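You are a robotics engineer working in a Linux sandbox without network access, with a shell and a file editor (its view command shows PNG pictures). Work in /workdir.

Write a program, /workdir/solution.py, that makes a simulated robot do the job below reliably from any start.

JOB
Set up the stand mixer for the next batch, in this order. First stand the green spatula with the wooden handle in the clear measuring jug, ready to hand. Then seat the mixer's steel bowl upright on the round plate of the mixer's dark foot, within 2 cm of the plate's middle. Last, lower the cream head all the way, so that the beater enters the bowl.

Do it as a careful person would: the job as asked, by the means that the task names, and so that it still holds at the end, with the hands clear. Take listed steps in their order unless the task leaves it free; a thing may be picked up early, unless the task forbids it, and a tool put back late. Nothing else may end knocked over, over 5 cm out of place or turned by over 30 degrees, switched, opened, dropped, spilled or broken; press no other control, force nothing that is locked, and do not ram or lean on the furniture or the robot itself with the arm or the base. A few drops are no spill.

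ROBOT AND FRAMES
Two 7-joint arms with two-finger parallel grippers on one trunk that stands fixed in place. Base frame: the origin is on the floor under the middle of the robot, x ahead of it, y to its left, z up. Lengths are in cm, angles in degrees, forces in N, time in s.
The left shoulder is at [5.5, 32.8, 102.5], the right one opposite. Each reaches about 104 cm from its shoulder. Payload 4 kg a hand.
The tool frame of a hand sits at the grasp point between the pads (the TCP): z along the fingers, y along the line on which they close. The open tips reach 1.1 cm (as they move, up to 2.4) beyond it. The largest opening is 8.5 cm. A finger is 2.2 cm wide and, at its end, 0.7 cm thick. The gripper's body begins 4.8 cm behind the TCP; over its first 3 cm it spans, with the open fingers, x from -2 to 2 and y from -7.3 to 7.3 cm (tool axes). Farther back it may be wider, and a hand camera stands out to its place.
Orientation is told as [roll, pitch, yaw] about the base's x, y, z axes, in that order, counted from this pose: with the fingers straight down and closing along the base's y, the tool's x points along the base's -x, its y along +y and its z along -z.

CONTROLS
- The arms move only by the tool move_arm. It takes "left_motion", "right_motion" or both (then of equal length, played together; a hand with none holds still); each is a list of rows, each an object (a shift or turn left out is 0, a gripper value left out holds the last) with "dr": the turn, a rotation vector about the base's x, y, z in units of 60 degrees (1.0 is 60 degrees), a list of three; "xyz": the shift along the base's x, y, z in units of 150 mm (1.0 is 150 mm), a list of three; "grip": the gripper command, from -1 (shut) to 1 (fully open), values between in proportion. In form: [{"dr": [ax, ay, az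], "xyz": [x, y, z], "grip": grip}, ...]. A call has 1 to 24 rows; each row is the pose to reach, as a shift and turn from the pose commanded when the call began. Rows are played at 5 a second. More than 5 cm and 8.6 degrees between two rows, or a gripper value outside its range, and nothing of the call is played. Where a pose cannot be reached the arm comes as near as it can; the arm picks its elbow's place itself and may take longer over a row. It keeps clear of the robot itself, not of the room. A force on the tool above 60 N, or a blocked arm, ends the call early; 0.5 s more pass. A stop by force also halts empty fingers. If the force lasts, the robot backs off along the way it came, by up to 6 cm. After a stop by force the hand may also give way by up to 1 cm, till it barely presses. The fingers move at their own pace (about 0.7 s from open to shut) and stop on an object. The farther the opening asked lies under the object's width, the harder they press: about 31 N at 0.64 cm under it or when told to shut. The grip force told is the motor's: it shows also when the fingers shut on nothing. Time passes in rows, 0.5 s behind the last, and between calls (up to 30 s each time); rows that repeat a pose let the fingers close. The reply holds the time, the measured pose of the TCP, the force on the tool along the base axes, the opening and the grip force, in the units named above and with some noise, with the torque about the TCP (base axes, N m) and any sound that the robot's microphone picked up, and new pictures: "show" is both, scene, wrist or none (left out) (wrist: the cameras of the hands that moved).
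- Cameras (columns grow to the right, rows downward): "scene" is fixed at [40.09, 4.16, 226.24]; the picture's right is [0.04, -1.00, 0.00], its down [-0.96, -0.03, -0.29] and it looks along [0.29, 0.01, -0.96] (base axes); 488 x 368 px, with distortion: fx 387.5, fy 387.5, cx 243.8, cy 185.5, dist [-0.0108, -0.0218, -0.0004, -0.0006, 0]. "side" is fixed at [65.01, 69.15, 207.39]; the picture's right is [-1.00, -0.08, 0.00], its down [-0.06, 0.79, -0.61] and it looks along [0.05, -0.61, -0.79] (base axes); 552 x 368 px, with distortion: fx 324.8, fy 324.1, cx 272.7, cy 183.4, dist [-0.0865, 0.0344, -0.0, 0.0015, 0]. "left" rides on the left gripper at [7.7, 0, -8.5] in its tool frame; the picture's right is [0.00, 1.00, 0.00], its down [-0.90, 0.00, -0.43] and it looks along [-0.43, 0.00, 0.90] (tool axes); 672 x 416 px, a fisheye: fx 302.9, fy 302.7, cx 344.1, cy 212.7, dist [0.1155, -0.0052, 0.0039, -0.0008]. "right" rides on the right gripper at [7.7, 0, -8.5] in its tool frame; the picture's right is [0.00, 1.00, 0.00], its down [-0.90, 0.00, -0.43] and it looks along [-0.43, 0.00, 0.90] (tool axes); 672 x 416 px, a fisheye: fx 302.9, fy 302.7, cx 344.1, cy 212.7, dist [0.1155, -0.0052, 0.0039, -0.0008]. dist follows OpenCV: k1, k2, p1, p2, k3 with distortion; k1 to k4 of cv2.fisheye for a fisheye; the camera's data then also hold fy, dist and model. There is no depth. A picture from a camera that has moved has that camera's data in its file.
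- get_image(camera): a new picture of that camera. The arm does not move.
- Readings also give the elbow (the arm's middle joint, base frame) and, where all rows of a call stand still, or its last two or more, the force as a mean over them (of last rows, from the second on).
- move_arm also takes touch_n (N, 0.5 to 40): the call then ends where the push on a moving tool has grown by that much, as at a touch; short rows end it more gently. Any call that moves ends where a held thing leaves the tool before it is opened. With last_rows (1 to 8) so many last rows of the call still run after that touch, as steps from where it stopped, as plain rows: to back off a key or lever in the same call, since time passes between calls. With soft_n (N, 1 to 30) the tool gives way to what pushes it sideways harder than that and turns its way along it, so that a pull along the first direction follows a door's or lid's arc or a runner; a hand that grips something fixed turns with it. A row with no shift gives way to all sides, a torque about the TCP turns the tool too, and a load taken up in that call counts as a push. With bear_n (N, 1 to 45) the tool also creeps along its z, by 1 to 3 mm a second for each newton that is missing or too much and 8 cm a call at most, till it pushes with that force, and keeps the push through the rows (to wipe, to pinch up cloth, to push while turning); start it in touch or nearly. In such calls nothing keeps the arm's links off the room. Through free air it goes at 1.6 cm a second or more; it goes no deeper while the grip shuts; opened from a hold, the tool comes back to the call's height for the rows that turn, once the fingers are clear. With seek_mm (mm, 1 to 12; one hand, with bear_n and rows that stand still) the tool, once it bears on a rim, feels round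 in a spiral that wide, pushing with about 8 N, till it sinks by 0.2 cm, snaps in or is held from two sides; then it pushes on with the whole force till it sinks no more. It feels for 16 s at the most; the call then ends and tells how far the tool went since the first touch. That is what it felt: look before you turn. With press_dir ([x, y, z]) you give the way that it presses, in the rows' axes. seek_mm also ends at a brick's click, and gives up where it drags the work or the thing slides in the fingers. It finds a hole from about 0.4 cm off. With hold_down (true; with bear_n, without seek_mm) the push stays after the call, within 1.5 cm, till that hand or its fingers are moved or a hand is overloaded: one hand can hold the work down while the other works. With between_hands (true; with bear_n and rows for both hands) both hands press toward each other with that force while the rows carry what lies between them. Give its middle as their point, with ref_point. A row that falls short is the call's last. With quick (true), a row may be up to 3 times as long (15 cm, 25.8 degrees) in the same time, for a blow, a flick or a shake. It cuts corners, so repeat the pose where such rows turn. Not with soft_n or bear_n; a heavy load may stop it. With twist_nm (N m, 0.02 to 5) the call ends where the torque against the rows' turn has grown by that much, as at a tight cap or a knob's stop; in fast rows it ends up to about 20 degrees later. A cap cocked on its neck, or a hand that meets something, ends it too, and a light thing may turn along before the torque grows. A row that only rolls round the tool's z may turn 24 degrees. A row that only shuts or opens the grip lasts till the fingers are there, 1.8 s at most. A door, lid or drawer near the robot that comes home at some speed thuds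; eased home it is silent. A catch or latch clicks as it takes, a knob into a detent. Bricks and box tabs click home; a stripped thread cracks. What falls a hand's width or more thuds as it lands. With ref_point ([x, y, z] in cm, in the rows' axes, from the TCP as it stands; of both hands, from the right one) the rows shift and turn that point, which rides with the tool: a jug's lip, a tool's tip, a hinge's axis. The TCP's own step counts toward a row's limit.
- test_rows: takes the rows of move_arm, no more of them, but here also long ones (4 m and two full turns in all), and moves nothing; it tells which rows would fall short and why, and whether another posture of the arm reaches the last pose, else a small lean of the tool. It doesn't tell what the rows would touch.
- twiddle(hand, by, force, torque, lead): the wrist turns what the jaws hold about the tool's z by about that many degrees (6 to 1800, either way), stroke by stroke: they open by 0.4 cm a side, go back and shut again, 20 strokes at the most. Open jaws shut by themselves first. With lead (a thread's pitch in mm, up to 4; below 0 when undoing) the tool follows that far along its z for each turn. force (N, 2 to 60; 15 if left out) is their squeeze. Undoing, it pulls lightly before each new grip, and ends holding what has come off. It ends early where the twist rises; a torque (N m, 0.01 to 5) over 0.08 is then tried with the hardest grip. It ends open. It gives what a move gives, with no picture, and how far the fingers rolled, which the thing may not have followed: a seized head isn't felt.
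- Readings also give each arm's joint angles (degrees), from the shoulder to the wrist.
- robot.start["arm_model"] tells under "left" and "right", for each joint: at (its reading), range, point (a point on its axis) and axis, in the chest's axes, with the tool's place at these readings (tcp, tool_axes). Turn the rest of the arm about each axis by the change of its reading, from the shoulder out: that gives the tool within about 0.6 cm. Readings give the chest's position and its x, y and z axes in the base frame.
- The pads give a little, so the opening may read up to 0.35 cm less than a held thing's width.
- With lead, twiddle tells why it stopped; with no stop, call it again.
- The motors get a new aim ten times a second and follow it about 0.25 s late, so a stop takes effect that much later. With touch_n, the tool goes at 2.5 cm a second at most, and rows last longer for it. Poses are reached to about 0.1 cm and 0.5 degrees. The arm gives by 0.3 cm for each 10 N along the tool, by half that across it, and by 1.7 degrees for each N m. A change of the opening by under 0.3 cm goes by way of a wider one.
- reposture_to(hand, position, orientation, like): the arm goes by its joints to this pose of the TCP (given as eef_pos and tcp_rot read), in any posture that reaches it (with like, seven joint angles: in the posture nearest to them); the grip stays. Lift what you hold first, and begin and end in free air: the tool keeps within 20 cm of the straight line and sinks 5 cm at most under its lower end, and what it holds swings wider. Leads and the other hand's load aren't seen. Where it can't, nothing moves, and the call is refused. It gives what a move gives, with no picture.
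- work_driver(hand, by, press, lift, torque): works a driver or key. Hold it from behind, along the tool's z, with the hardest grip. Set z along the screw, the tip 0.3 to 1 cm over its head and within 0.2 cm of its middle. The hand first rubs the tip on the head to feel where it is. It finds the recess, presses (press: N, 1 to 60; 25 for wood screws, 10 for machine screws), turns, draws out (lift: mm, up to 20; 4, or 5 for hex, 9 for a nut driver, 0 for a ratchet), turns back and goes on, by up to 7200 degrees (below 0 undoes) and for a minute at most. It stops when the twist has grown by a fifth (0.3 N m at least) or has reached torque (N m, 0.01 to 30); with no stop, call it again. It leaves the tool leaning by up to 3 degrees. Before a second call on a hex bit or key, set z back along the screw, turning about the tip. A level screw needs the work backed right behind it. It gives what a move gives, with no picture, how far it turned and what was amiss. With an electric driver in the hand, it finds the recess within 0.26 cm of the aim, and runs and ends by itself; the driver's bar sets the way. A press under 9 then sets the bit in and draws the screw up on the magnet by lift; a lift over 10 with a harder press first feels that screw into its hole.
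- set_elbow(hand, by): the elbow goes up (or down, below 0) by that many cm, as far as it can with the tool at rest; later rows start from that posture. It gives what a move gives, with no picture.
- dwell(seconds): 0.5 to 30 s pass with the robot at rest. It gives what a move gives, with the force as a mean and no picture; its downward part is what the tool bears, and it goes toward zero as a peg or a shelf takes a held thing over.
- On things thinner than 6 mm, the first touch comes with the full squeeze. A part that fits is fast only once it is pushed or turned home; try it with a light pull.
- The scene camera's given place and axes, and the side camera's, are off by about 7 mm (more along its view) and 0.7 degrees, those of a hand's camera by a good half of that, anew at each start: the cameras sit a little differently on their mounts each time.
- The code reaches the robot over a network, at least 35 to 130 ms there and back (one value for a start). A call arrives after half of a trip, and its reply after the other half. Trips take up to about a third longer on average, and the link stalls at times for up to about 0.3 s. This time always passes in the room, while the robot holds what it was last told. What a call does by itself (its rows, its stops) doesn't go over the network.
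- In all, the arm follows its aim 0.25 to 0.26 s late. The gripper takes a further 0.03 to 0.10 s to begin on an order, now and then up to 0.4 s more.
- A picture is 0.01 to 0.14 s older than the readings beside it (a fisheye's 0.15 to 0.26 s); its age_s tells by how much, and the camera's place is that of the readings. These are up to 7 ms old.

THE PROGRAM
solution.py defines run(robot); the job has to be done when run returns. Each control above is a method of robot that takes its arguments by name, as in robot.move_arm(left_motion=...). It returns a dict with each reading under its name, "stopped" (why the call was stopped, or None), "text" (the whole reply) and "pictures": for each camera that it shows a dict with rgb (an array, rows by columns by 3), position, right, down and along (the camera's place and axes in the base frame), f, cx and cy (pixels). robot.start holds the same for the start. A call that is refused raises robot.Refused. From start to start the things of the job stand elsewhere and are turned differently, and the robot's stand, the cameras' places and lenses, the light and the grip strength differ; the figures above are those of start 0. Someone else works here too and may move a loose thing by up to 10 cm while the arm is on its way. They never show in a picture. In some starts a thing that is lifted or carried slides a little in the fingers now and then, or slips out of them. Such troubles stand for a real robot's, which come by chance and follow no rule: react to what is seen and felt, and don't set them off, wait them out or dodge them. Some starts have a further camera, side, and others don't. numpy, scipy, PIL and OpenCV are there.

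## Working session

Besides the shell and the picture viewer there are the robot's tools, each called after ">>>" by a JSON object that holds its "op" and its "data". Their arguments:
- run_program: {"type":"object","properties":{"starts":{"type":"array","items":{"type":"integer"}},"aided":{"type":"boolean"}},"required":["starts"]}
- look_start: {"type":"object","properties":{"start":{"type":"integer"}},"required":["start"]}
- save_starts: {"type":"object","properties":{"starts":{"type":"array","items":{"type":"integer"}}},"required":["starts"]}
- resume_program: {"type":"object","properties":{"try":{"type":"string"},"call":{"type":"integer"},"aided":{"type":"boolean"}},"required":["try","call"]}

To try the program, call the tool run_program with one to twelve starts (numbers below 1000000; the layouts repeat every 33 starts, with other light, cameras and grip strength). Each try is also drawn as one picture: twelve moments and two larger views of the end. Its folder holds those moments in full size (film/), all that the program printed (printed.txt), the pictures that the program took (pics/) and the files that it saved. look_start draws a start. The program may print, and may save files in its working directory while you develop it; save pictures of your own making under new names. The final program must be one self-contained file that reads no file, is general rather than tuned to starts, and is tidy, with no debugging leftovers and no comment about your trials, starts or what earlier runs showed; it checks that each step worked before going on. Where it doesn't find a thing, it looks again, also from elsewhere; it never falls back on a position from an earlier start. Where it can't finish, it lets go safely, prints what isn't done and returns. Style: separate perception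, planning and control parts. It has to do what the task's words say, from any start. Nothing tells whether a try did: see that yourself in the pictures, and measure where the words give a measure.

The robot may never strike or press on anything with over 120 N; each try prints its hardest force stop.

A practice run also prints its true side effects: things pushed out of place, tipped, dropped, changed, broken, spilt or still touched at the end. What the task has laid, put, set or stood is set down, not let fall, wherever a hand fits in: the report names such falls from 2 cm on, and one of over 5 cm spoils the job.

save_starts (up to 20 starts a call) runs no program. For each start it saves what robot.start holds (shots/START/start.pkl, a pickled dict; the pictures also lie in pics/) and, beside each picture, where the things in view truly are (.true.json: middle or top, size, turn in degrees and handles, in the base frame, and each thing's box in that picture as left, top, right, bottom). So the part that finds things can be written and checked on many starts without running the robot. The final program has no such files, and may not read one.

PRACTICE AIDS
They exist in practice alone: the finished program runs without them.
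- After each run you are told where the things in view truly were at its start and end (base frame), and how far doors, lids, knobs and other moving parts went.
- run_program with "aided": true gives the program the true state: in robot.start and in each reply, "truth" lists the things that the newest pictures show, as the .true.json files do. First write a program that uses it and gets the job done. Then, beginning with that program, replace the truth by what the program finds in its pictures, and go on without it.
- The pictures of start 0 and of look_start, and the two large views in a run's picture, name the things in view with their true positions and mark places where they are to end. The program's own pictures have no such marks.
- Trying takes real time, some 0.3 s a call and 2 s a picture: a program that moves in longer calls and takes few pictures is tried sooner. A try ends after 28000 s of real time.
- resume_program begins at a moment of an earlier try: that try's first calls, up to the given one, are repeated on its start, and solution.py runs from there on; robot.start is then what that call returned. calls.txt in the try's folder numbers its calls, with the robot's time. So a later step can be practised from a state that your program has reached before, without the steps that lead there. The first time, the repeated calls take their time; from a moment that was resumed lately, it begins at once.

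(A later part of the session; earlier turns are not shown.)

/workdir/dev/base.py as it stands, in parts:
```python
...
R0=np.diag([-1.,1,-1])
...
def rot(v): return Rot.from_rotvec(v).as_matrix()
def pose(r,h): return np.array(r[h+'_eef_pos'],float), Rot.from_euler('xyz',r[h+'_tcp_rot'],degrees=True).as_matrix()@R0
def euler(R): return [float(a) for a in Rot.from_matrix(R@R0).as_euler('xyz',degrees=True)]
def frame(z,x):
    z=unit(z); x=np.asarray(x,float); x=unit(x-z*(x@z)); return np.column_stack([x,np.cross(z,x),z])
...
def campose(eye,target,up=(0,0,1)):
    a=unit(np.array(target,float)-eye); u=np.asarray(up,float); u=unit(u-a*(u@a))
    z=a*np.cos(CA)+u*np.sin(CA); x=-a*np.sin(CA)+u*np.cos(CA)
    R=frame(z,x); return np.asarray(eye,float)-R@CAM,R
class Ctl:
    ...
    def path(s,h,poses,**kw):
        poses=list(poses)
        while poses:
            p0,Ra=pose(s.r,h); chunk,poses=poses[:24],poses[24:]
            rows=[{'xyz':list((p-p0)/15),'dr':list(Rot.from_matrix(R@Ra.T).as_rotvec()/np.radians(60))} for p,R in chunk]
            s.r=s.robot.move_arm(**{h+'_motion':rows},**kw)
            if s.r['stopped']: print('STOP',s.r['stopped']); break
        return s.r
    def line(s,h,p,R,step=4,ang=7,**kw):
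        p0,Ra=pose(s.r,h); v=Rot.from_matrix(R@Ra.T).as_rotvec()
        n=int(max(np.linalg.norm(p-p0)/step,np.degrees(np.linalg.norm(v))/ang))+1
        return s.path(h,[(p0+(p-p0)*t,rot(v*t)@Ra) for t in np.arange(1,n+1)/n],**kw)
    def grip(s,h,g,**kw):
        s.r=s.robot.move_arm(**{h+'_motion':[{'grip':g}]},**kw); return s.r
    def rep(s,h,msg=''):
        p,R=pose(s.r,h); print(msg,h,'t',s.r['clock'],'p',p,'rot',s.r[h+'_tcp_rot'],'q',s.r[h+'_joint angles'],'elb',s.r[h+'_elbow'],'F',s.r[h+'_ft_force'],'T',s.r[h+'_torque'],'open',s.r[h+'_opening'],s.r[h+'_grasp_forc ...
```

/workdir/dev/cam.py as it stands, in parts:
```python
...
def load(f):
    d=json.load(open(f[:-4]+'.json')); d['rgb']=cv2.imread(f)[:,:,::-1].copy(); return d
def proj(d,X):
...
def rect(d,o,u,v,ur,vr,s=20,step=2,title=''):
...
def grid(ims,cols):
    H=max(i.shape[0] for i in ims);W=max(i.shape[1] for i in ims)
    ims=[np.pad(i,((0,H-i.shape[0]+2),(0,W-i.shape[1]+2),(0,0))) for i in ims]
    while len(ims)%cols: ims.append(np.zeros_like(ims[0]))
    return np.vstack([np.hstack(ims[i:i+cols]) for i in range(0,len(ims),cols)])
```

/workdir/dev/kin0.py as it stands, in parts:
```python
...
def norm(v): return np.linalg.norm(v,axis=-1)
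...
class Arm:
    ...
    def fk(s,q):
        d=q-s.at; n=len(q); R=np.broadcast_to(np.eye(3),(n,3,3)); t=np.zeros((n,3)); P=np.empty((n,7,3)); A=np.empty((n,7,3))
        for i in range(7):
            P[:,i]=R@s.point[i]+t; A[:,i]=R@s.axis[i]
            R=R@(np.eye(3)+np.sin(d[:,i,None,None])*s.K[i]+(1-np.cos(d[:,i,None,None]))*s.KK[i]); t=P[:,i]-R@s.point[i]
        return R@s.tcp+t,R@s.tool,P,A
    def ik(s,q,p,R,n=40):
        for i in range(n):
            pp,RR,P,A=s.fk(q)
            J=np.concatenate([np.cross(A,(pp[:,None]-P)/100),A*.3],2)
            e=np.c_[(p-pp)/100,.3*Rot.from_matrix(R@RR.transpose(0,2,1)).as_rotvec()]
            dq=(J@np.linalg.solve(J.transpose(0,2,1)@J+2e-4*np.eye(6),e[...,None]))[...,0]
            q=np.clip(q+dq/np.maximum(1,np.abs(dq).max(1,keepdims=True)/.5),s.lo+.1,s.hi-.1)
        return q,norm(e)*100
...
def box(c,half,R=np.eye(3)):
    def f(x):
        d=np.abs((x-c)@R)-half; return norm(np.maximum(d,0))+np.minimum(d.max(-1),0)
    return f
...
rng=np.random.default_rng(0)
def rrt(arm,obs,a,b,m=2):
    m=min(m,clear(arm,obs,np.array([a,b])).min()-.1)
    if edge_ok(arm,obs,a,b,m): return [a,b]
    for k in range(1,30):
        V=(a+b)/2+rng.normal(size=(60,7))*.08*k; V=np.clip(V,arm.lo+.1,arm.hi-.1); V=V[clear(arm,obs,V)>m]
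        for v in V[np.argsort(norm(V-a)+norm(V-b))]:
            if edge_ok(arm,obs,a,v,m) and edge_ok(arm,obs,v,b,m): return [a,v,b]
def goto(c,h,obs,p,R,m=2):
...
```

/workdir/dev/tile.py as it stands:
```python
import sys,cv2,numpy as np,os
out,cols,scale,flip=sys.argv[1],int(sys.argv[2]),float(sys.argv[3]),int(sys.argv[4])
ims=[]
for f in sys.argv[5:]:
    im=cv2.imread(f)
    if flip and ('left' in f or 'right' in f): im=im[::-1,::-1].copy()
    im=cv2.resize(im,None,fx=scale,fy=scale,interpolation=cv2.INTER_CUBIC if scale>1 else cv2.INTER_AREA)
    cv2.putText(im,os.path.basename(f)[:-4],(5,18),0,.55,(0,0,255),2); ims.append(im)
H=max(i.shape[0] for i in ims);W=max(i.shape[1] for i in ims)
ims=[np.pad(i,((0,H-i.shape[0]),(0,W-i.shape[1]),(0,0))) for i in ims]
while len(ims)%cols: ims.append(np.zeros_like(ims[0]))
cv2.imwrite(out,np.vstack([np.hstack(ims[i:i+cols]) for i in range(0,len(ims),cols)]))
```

View /workdir/dev/t.png

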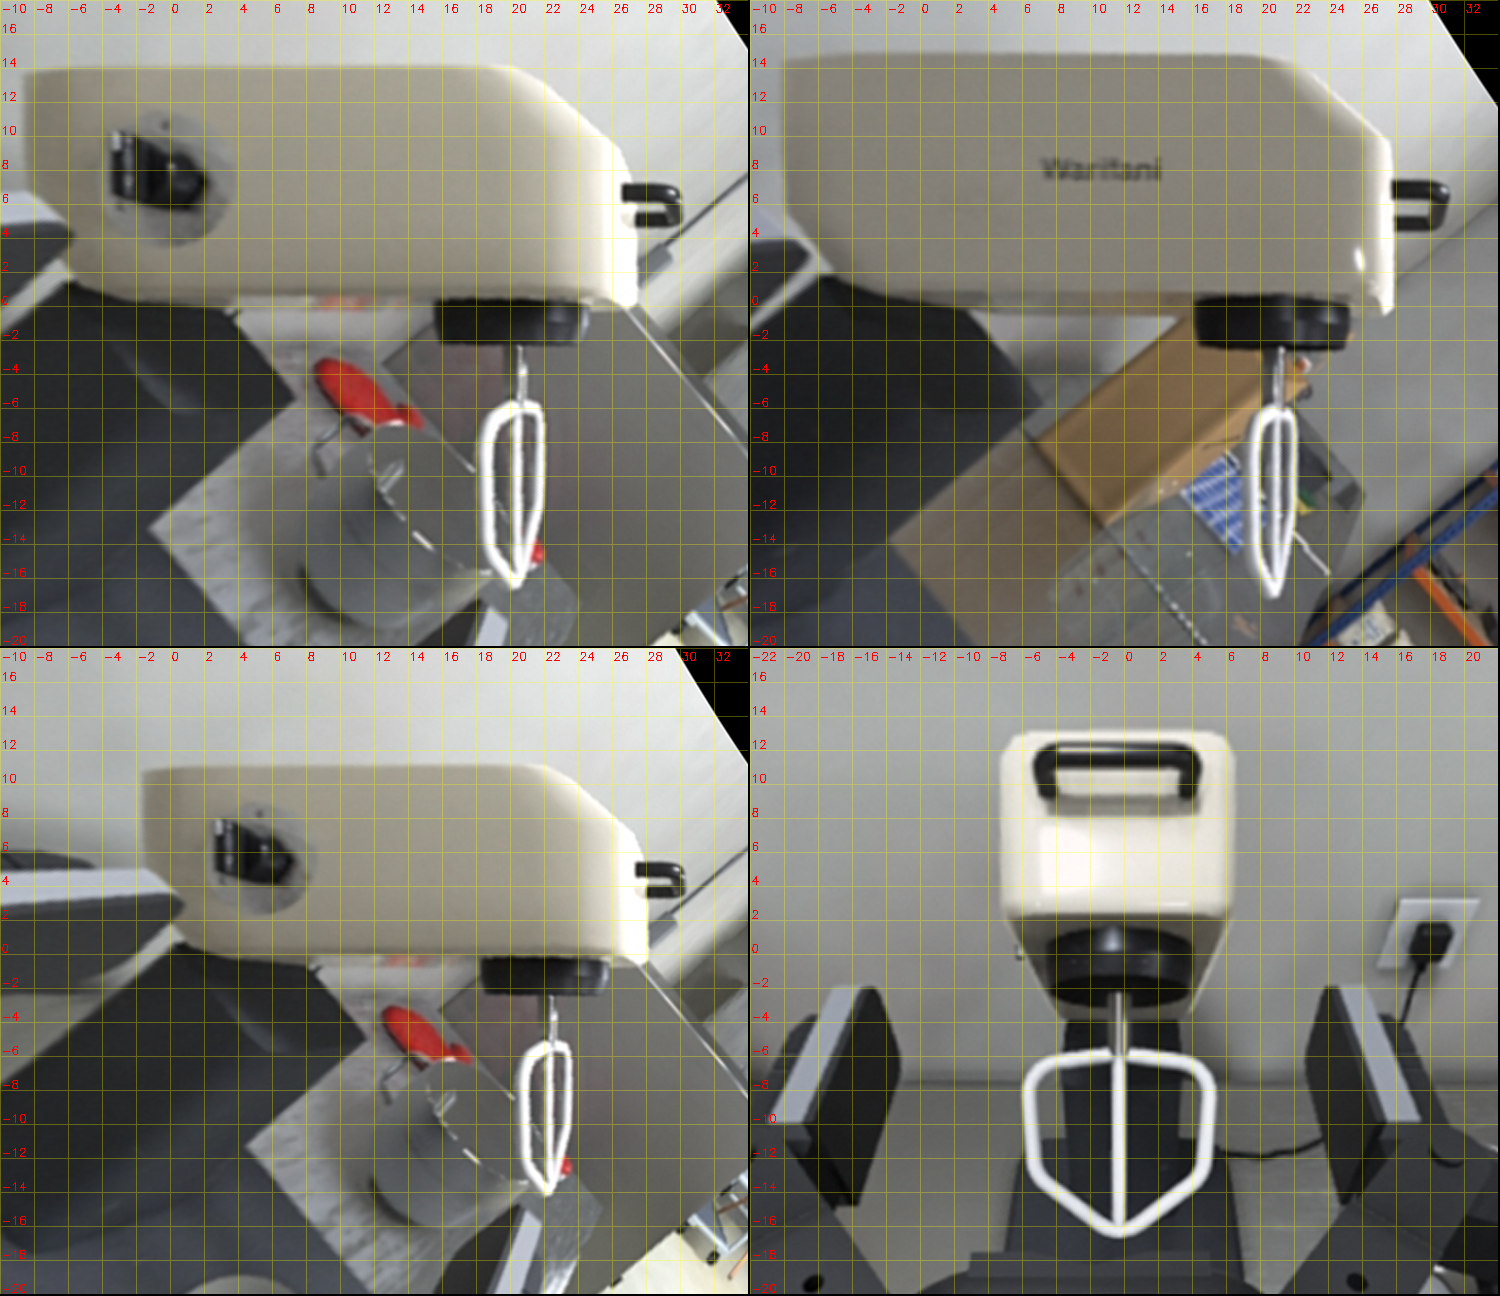

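```bash
cd /workdir; cat > dev/g2.py <<'E'
import sys; sys.path.insert(0,'dev')
from cam import *
P='runs/004_start0/pics/';Q='runs/003_start0/pics/'
X,Y,Z=np.eye(3)
ims=[rect(load(P+'004_right.png'),[78,5,94.2],X,Y,(-15,29),(-16,16),17),
rect(load(Q+'014_left.png'),[78,5,94.2],X,Y,(-15,29),(-16,16),17),
rect(load(P+'047_left.png'),[78,9,90],X,Z,(-15,29),(-4,28),17),
rect(load(Q+'042_left.png'),[92.5,5,90],Y,Z,(-22,22),(-4,28),17),
rect(load(Q+'018_left.png'),[82,34.3,90],Y,Z,(-14,14),(-3,18),26,1),
rect(load(P+'051_left.png'),[83.3,34.3,90],X,Z,(-12,16),(-3,18),26,1)]
cv2.imwrite('dev/t.png',grid(ims,2))
a=np.radians(102);u=np.array([np.cos(a),np.sin(a),0]);v=np.cross(Z,u)
ims=[rect(load(P+'020_right.png'),[59.8,-18.5,90.9],u,v,(-15,15),(-5,5),24,1),
rect(load(P+'009_right.png'),[79.9,-25.9,90.4],X,Y,(-15,15),(-8,8),24,1),
rect(load(P+'014_right.png'),[79.9,-25.9,90],Y,Z,(-15,15),(-3,18),24,1),
rect(load(P+'009_right.png'),[79.9,-25.9,104.5],X,Y,(-15,15),(-10,10),24,1),
]
cv2.imwrite('dev/t2.png',grid(ims,2))
E
python dev/g2.py; cd runs/004_start0/pics; python ../../../dev/tile.py ../../../dev/t3.png 2 1.1 0 054_left.png 056_left.png 043_left.png 051_left.png
```

```text
(no output)
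```

View /workdir/dev/t.png

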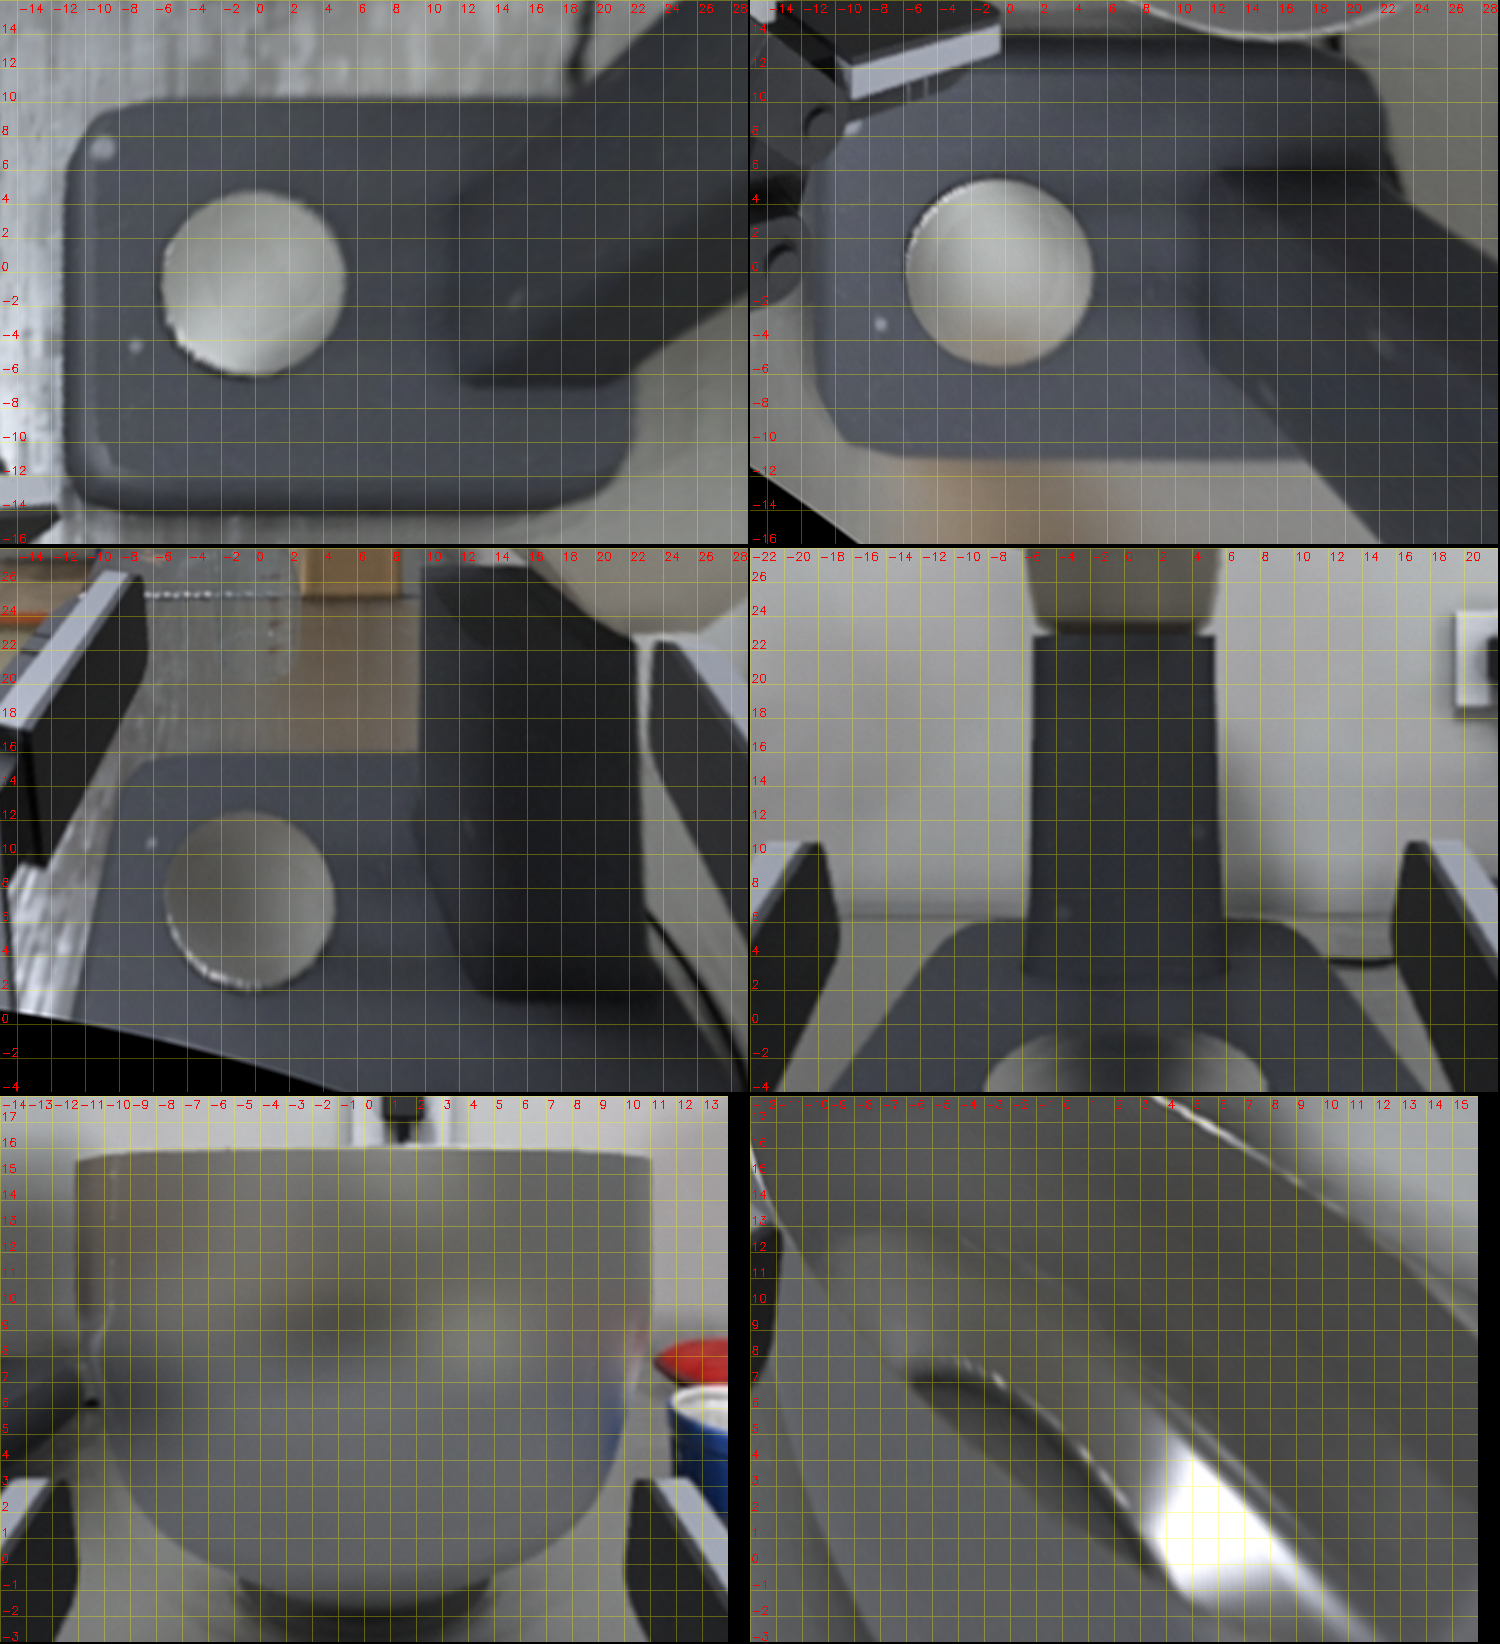

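View /workdir/dev/t2.png

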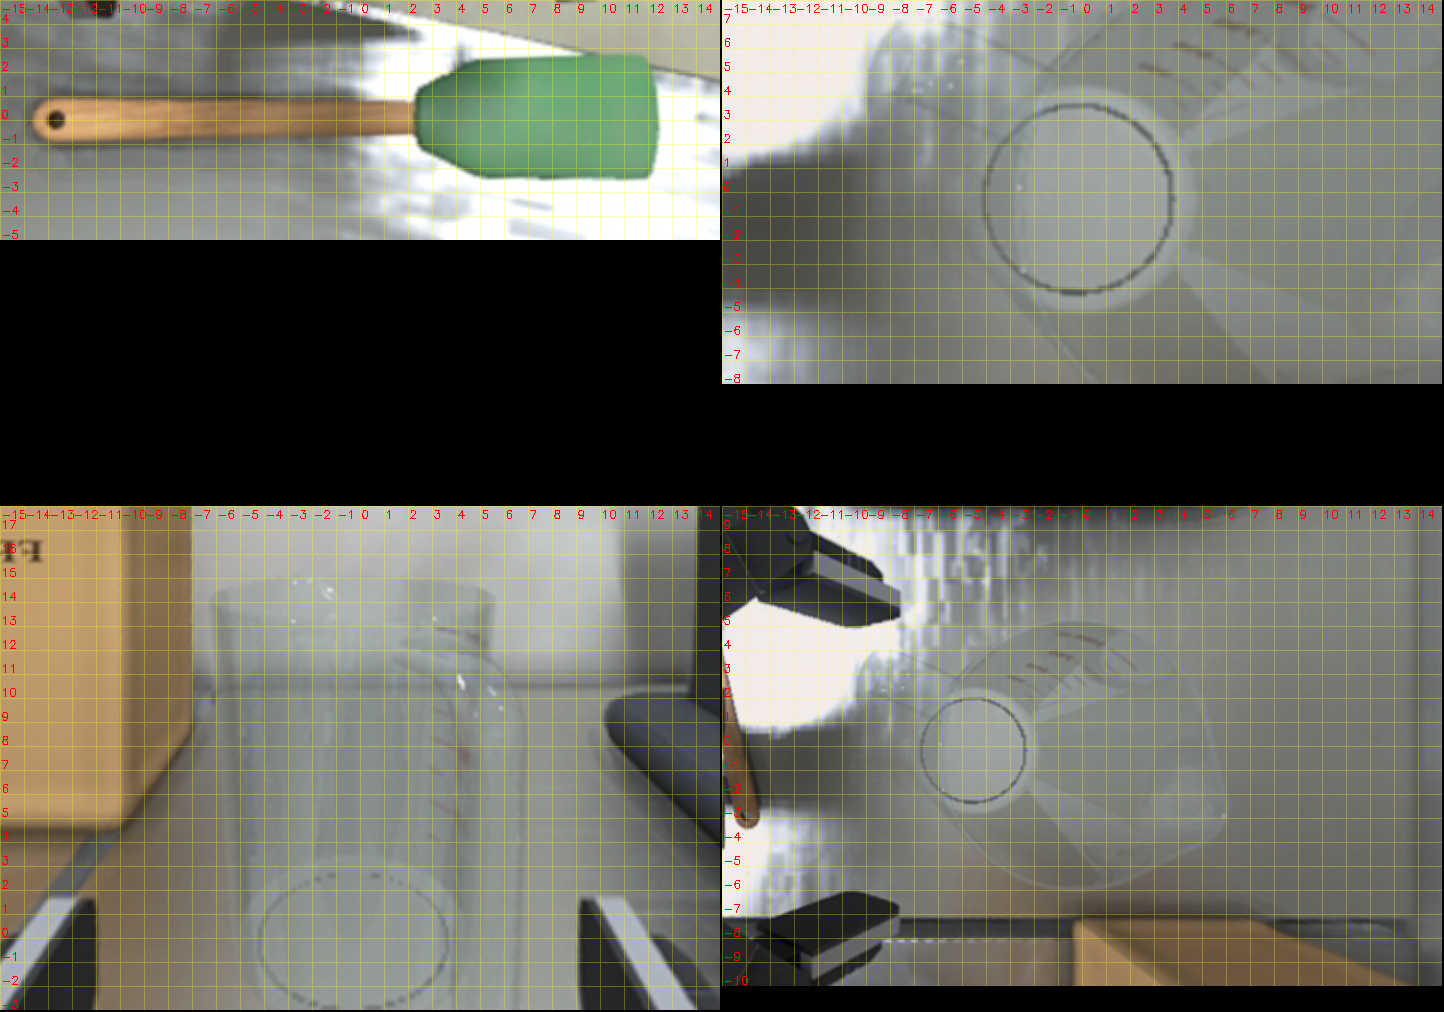

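View /workdir/dev/t3.png

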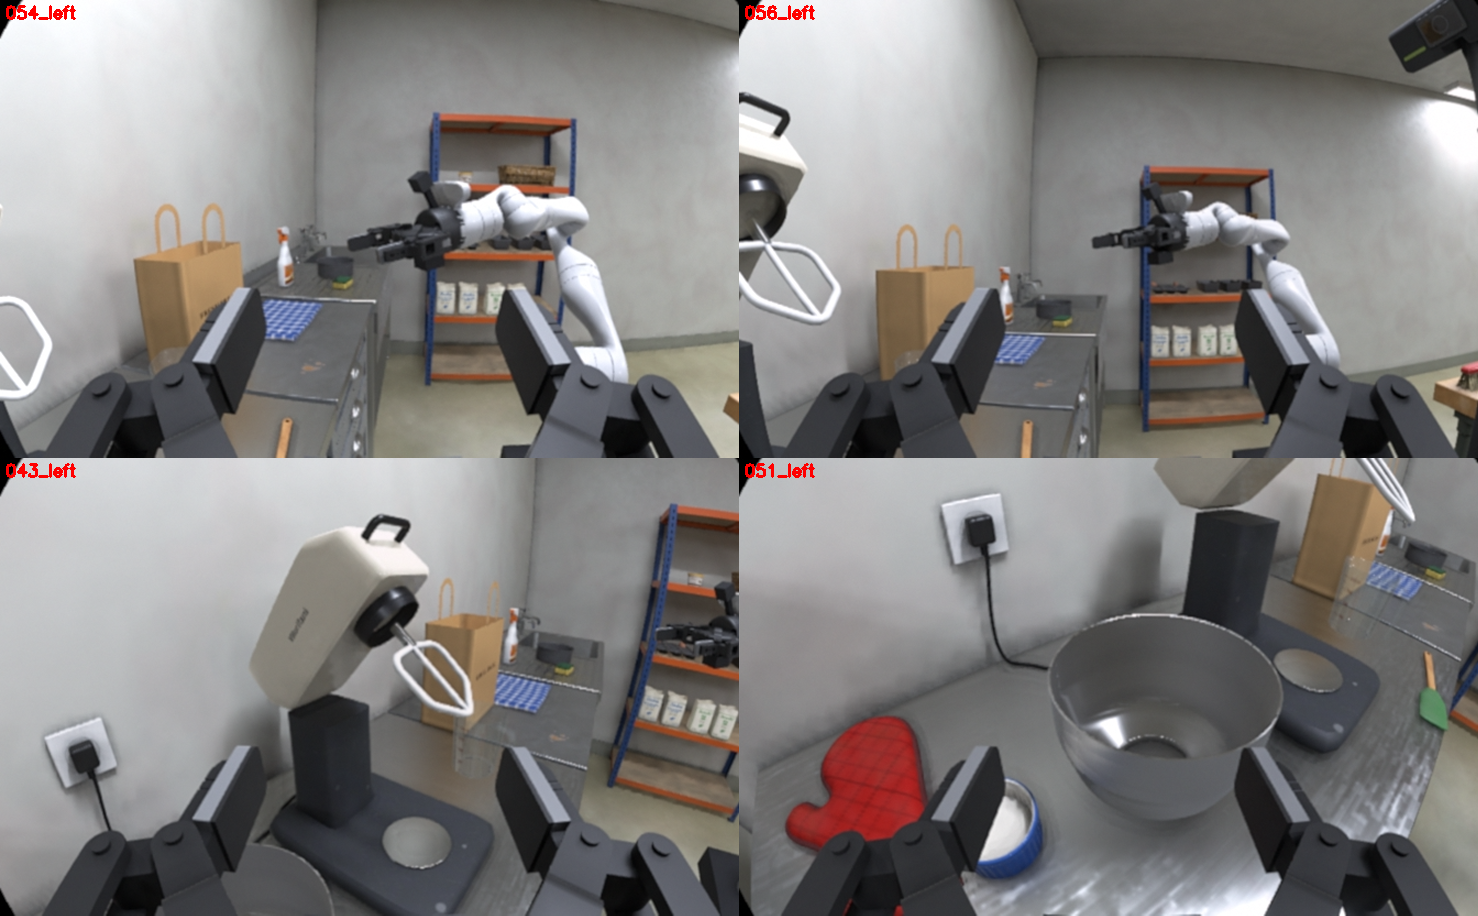

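```bash
cd /workdir; cat > dev/g3.py <<'E'
import sys; sys.path.insert(0,'dev')
from cam import *
from base import *
P='runs/004_start0/pics/';Q='runs/003_start0/pics/'
p=np.array([45.97,-25.85,126.18]);R=Rot.from_euler('xyz',[0.3,81.9,-144.8],degrees=True).as_matrix()@R0
ims=[rect(load(P+'056_left.png'),p,R[:,2],R[:,0],(-38,6),(-12,14),16),rect(load(P+'054_left.png'),p,R[:,2],R[:,0],(-38,6),(-12,14),16)]
for s in (22,16,19,9):
    d=pickle.load(open(f'shots/{s}/start.pkl','rb')); im=d['pictures']['scene']; c=proj(im,np.array(d['left_eef_pos'])+[0,0,10]).astype(int)
    x=cv2.getRectSubPix(im['rgb'][:,:,::-1].copy(),(140,84),tuple(map(float,c))); ims.append(cv2.resize(x,None,fx=5,fy=5,interpolation=cv2.INTER_CUBIC))
cv2.imwrite('dev/t.png',grid(ims,2))
d=pickle.load(open(f'shots/8/start.pkl','rb'))['pictures']['scene']
print(grid(ims,2).shape)
E
python dev/g3.py
```

```text
(1266, 1412, 3)
```

View /workdir/dev/t.png

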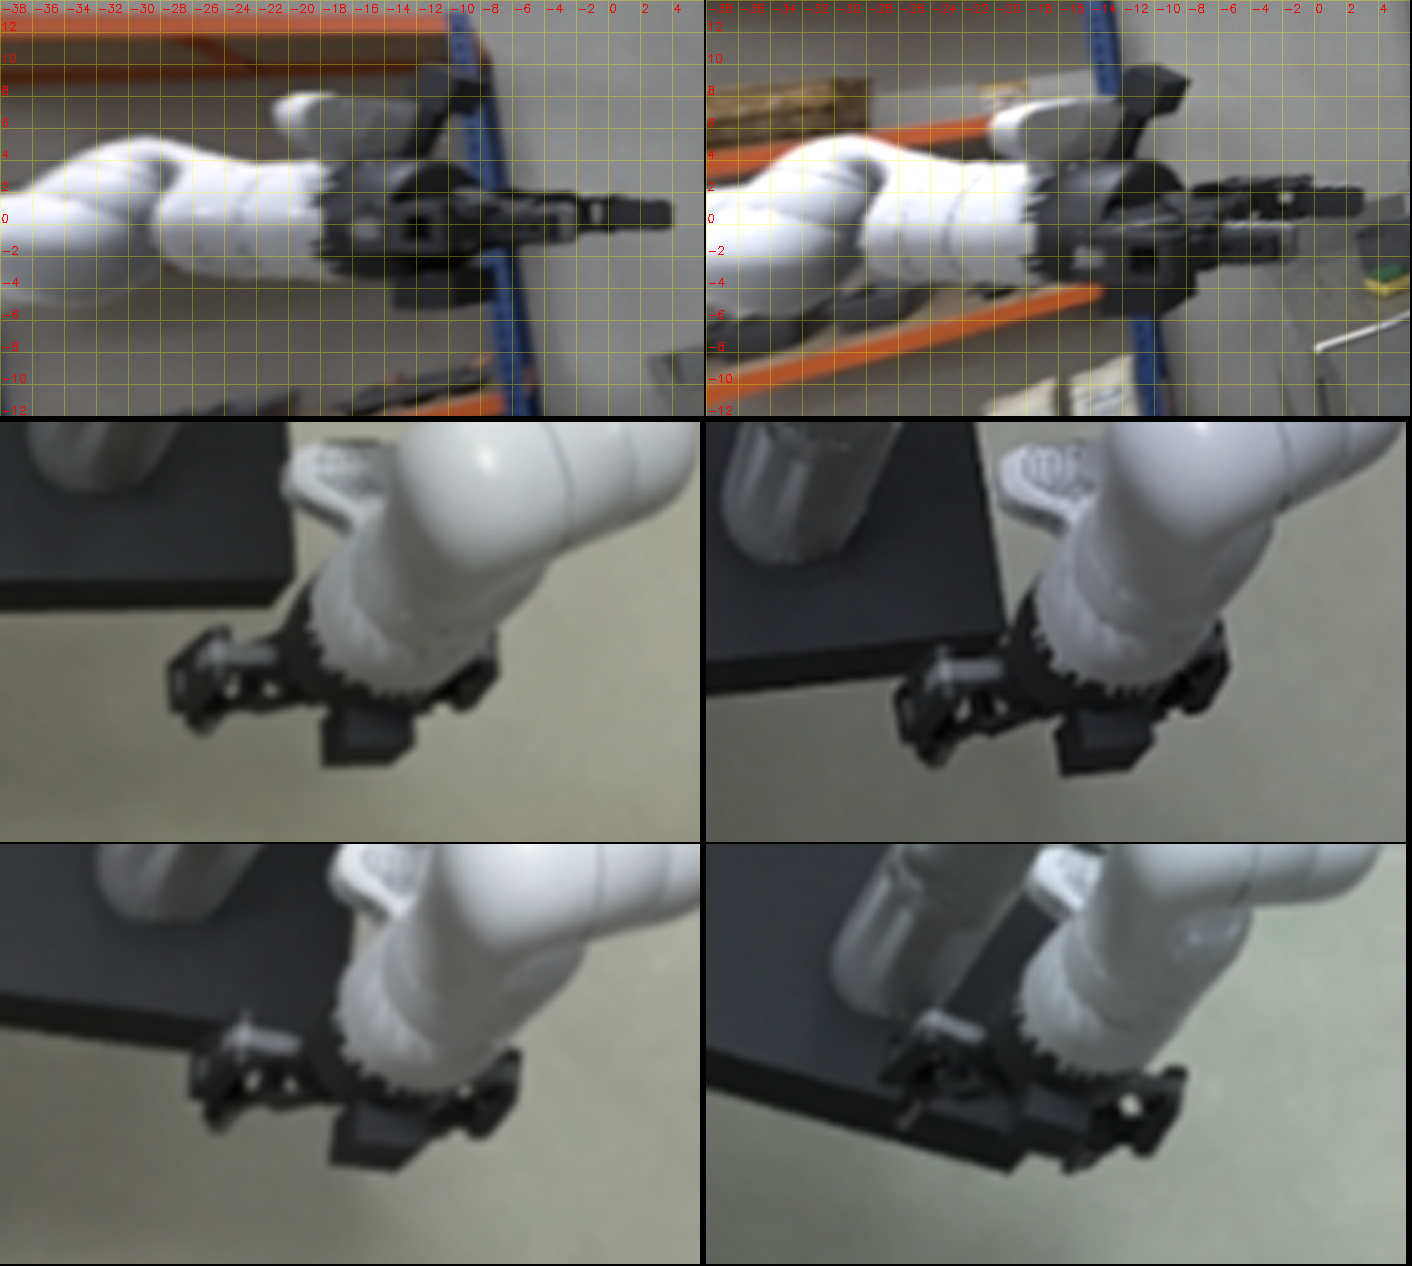

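```bash
cd /workdir; cat >> dev/kin0.py <<'E'
def interp(a,b,step=3,ang=6):
    v=Rot.from_matrix(b[1]@a[1].T).as_rotvec(); n=int(max(norm(b[0]-a[0])/step,np.degrees(norm(v))/ang))+1
    return [(a[0]+(b[0]-a[0])*t,rot(v*t)@a[1]) for t in np.arange(1,n+1)/n]
def bestq(c,h,obs,keys):
    arm=Arm(c.robot.start,h); q0=np.radians(c.q(h))
    q,e=arm.ik(rng.uniform(arm.lo,arm.hi,(150,7)),*keys[0],60); q=q[e<.05]; qs=q.copy(); m=np.full(len(q),9.); el=np.full(len(q),200.)
    for a,b in zip(keys,keys[1:]):
        for p,R in interp(a,b):
            q,e=arm.ik(q,p,R,3); m=np.minimum(m,np.where(e<.1,np.minimum(q-arm.lo,arm.hi-q).min(1),-1)); m=np.minimum(m,np.abs(q[:,5])+.15); el=np.minimum(el,arm.fk(q)[2][:,3,2])
    s=np.minimum(m,.5)*10-np.maximum(120-el,0)*.2-norm(qs-q0)*.3; i=s.argmax(); print('bestq',np.degrees(qs[i]).round(),np.degrees(q[i]).round(),'margin',np.degrees(m[i]).round(),'elbow',el[i].round())
    return qs[i]
def goq(c,h,obs,g):
    arm=Arm(c.robot.start,h); q0=np.radians(c.q(h)); path=rrt(arm,obs,q0,g,2)
    for a,b in zip(path,path[1:]):
        n=int(np.abs(b-a).max()/np.radians(40))+1
        for w in np.linspace(a,b,n+1)[1:]:
            pp,RR,_,_=arm.fk(w[None])
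            c.r=c.robot.reposture_to(hand=h,position=list(pp[0]),orientation=euler(RR[0]),like=list(np.degrees(w)))
    print('qerr',(c.q(h)-np.degrees(g)).round(1))
OBS=[box(np.array([86,5,125.]),np.array([16,7,17.])),box(np.array([85,5,92.]),np.array([18,13,3.])),box(np.array([83,34,97.]),np.array([10,10,8.])),box(np.array([80,-26,97.]),np.array([6,6,8.])),
         box(np.array([95,-62,110.]),np.array([14,18,22.])),box(np.array([125,0,110.]),np.array([13,200,200.])),box(np.array([80,120,110.]),np.array([45,40,100.])),box(np.array([-18,0,130.]),np.array([12,12,45.]))]
Z=np.array([0,0,1.])
def hd(a): a=np.radians(a); return np.array([np.cos(a),np.sin(a),0])
def weigh(c,h,msg,s=2):
    c.r=c.robot.dwell(seconds=s); c.rep(h,msg)
def thing(r,n): return [t for t in r['truth'] if t['name']==n]
E
cat > dev/ex3.py <<'E'
def run(robot):
    c=Ctl(robot); obs=OBS
    # gripper photos
    p=np.array([52,-8,125.]); Ra=frame([1,0,0],[0,0,1]); Rb=frame([1,0,0],[0,1,0])
    goq(c,'right',obs,bestq(c,'right',obs,[(p,Ra),(p,Rb)]))
    goto(c,'left',obs,*campose(np.array([42,22,125.]),(42,-8,123)))
    c.rep('right'); robot.get_image(camera='left')
    c.line('right',p,Rb); c.rep('right'); robot.get_image(camera='left')
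    c.grip('right',-0.3); c.rep('right'); robot.get_image(camera='left'); robot.get_image(camera='right')
    c.grip('right',-1); c.rep('right'); robot.get_image(camera='left'); robot.get_image(camera='right')
    for g in (-.8,-.6,0,.5): c.grip('right',g); c.rep('right',g)
    # spatula
    goto(c,'left',obs,*campose(np.array([50,15,120.]),(75,-26,108)))
    b=hd(102); ctr=np.array([59.4,-19.2,90.7]); al=np.radians(15)
    g=ctr-7*b; R=frame(-Z*np.cos(al)+b*np.sin(al),-b); g=g+[0,0,1.9]
    keys=[(g+[0,0,10],R),(g,R),(g+[0,0,10],R)]
    goq(c,'right',obs,bestq(c,'right',obs,keys)); c.grip('right',0); robot.get_image(camera='right'); weigh(c,'right','empty')
    c.line('right',g,R,touch_n=5); c.rep('right','down'); robot.get_image(camera='right')
    c.grip('right',-1); c.rep('right','shut'); robot.get_image(camera='right')
    c.line('right',g+[0,0,18],R); weigh(c,'right','held'); print(thing(robot.get_image(camera='scene'),'silicone spatula'));robot.get_image(camera='right')
    tip=R.T@(ctr+13.3*b-g); print('tip',tip)
    f=hd(5); R2=frame(f*np.cos(al)-Z*np.sin(al),Z); j=np.array([79.9,-25.9,90.4])
    keys=[(j+[0,0,18]-R2@tip,R2),(j-R2@tip,R2),(j-R2@tip-f*10,R2)]
    goq(c,'right',obs,bestq(c,'right',obs,keys)); weigh(c,'right','above'); print(thing(robot.get_image(camera='left'),'silicone spatula'));robot.get_image(camera='right')
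    c.line('right',keys[1][0]+[0,0,3],R2,touch_n=3); c.rep('right','in')
    for k in range(5):
        c.line('right',pose(c.r,'right')[0]-[0,0,1],R2,step=.2,touch_n=2); c.rep('right','down')
        if c.r['stopped']: print(c.r['text']); break
    weigh(c,'right','touch');print(thing(robot.get_image(camera='left'),'silicone spatula'));robot.get_image(camera='right')
    c.grip('right',0.5); c.r=robot.dwell(seconds=1); print(robot.get_image(camera='left')['truth']);robot.get_image(camera='right')
    c.line('right',keys[2][0],R2); print(c.r['text']);print(robot.get_image(camera='left')['truth']);robot.get_image(camera='right');robot.get_image(camera='scene')
E
cat dev/base.py dev/kin0.py dev/ex3.py > solution.py
```

```text
(no output)
```

>>> {"op": "run_program", "data": {"starts": [0], "aided": true}}

```text
start 0: the program ran to its end; ended at 73 s after 54 calls; force stops 0; side effects: jug was pushed out of place; picture: runs/005_start0/film.png
truly, at the start (base frame, cm): silicone spatula middle [59.8, -18.5, 90.6], turned 102.0 degrees; jug top [79.9, -25.9, 90.4], turned 155.0 degrees; mixer bowl middle [83.3, 34.3, 97.5], turned 0.0 degrees; stand mixer middle [84.7, 5.0, 101.2], turned -90.0 degrees; stand mixer head middle [94.3, 5.0, 126.2], turned to 50.0 degrees (shut 0.0, open 50.0)
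truly, at the end (base frame, cm): silicone spatula middle [83.1, -26.8, 101.8], turned -40.0 degrees; jug top [85.5, -29.2, 90.4], turned 179.0 degrees; mixer bowl middle [83.3, 34.3, 97.5], turned 0.0 degrees; stand mixer middle [84.7, 5.0, 101.2], turned -90.0 degrees; stand mixer head middle [94.3, 5.0, 126.2], turned to 50.0 degrees (shut 0.0, open 50.0); stand mixer beater middle [77.3, 5.0, 122.4], turned to 0.0 degrees (shut 0.0, open 180.0); measuring jug middle [84.1, -29.2, 97.2], turned 179.0 degrees; paper bread bag middle [94.8, -52.1, 104.5]; stand mixer speed dial middle [99.3, -2.3, 120.6], turned to 0.0 degrees (shut 0.0, open 120.0)
truly, parts that move: stand mixer head turns from 0 (shut) to 50 (open) degrees: 50 at the start, 50 to 50 on the way, 50 at the end; stand mixer beater turns from 0 (shut) to 180 (open) degrees: 0 at the start, 0 to 0 on the way, 0 at the end; dial turns from 0 (shut) to 355 (open) degrees: 0 at the start, 0 to 0 on the way, 0 at the end; stand mixer speed dial turns from 0 (shut) to 120 (open) degrees: 0 at the start, 0 to 0 on the way, 0 at the end; right dry goods cupboard sliding door slides from 0 (shut) to 440 (open) mm: 0 at the start, 0 to 0 on the way, 0 at the end
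[99.3, -1.2, 120.6], 'now': 0.0, 'shut_open': [0.0, 120.0]}, {'name': 'paper bread bag', 'centre': [94.8, -52.1, 104.5], 'corners': [[101.6, -39.3, 103.2], [88.0, -39.3, 93.4], [87.9, -64.9, 117.9], [101.5, -64.9, 95.0]], 'top_z': 131.1}]
clock: 72.4
left_eef_pos: [63.48, 18.45, 116.11]
left_tcp_rot: [89.4, 68.8, -133.9]
left_ft_force: [0.0, -0.4, -0.1]
left_torque: [-0.04, -0.01, 0.01]
left_opening: 8.53
left_grasp_force: 0.0
left_joint angles: [-51.5, 37.1, -58.8, 118.2, 59.2, -41.6, -33.5]
left_elbow: [20.86, 52.82, 136.51]
right_eef_pos: [67.96, -26.96, 110.56]
right_tcp_rot: [-0.3, 75.1, -175.2]
right_ft_force: [0.0, -1.2, -0.6]
right_torque: [0.04, -0.03, -0.04]
right_opening: 6.35
right_grasp_force: 0.0
right_joint angles: [-44.3, 39.3, -74.8, 121.8, 145.5, 50.2, -121.3]
right_elbow: [24.02, -51.98, 135.71]
right joints allow a turn about the tool's z of: [160.0, -350.0]
chest position: [0.01, 0.01, 102.47]
chest axes: [[1.0, 0.0, 0.0], [0.0, 1.0, 0.0], [0.0, 0.0, 1.0]]
[{'name': 'silicone spatula', 'centre': [83.1, -26.8, 101.8], 'size': [26.6, 5.4, 1.3], 'yaw': -40.0, 'tilt': 121, 'foot_top_z': [90.0, 113.7], 'handles': [[81.1, -25.1, 106.0]]}, {'name': 'jug', 'top': [85.5, -29.2, 90.4], 'size': [7.2, 7.2], 'yaw': 179.0}, {'name': 'mixer bowl', 'centre': [83.3, 34.3, 97.5], 'size': [23.7, 20.0, 15.0], 'yaw': 0.0, 'tilt': 0, 'foot_top_z': [90.0, 105.0], 'handles': [[94.5, 34.3, 100.0]]}, {'name': 'stand mixer', 'centre': [84.7, 5.0, 101.2], 'size': [25.4, 35.0, 22.4], 'yaw': -90.0, 'tilt': 0, 'foot_top_z': [90.0, 112.4]}, {'name': 'stand mixer head', 'centre': [94.3, 5.0, 126.2], 'handles': [[83.1, 5.0, 139.9]], 'moves': 'turns', 'axis': [0.0, 1.0, 0.0], 'pivot': [98.2, 5.0, 113.2], 'now': 50.0, 'shut_open': [0.0, 50.0]}, {'name': 'stand mixer beater', 'centre':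 [77.3, 5.0, 122.4], 'moves': 'turns', 'axis': [0.77, 0.0, 0.64], 'pivot': [81.7, 5.0, 126.1], 'now': 0.0, 'shut_open': [0.0, 180.0]}, {'name': 'measuring jug', 'centre': [84.1, -29.2, 97.2], 'size': [17.3, 12.0, 14.5], 'yaw': 179.0, 'tilt': 0, 'foot_top_z': [90.0, 104.5], 'handles': [[76.0, -29.0, 98.0]]}, {'name': 'paper bread bag', 'centre': [94.8, -52.1, 104.5], 'corners': [[101.6, -39.3, 103.2], [88.0, -39.3, 93.4], [87.9, -64.9, 117.9], [101.5, -64.9, 95.0]], 'top_z': 131.1}, {'name': 'stand mixer speed dial', 'centre': [99.3, -2.3, 120.6], 'handles': [[99.3, -2.1, 120.6]], 'moves': 'turns', 'axis': [0.0, 1.0, 0.0], 'pivot': [99.3, -1.2, 120.6], 'now': 0.0, 'shut_open': [0.0, 120.0]}]
```

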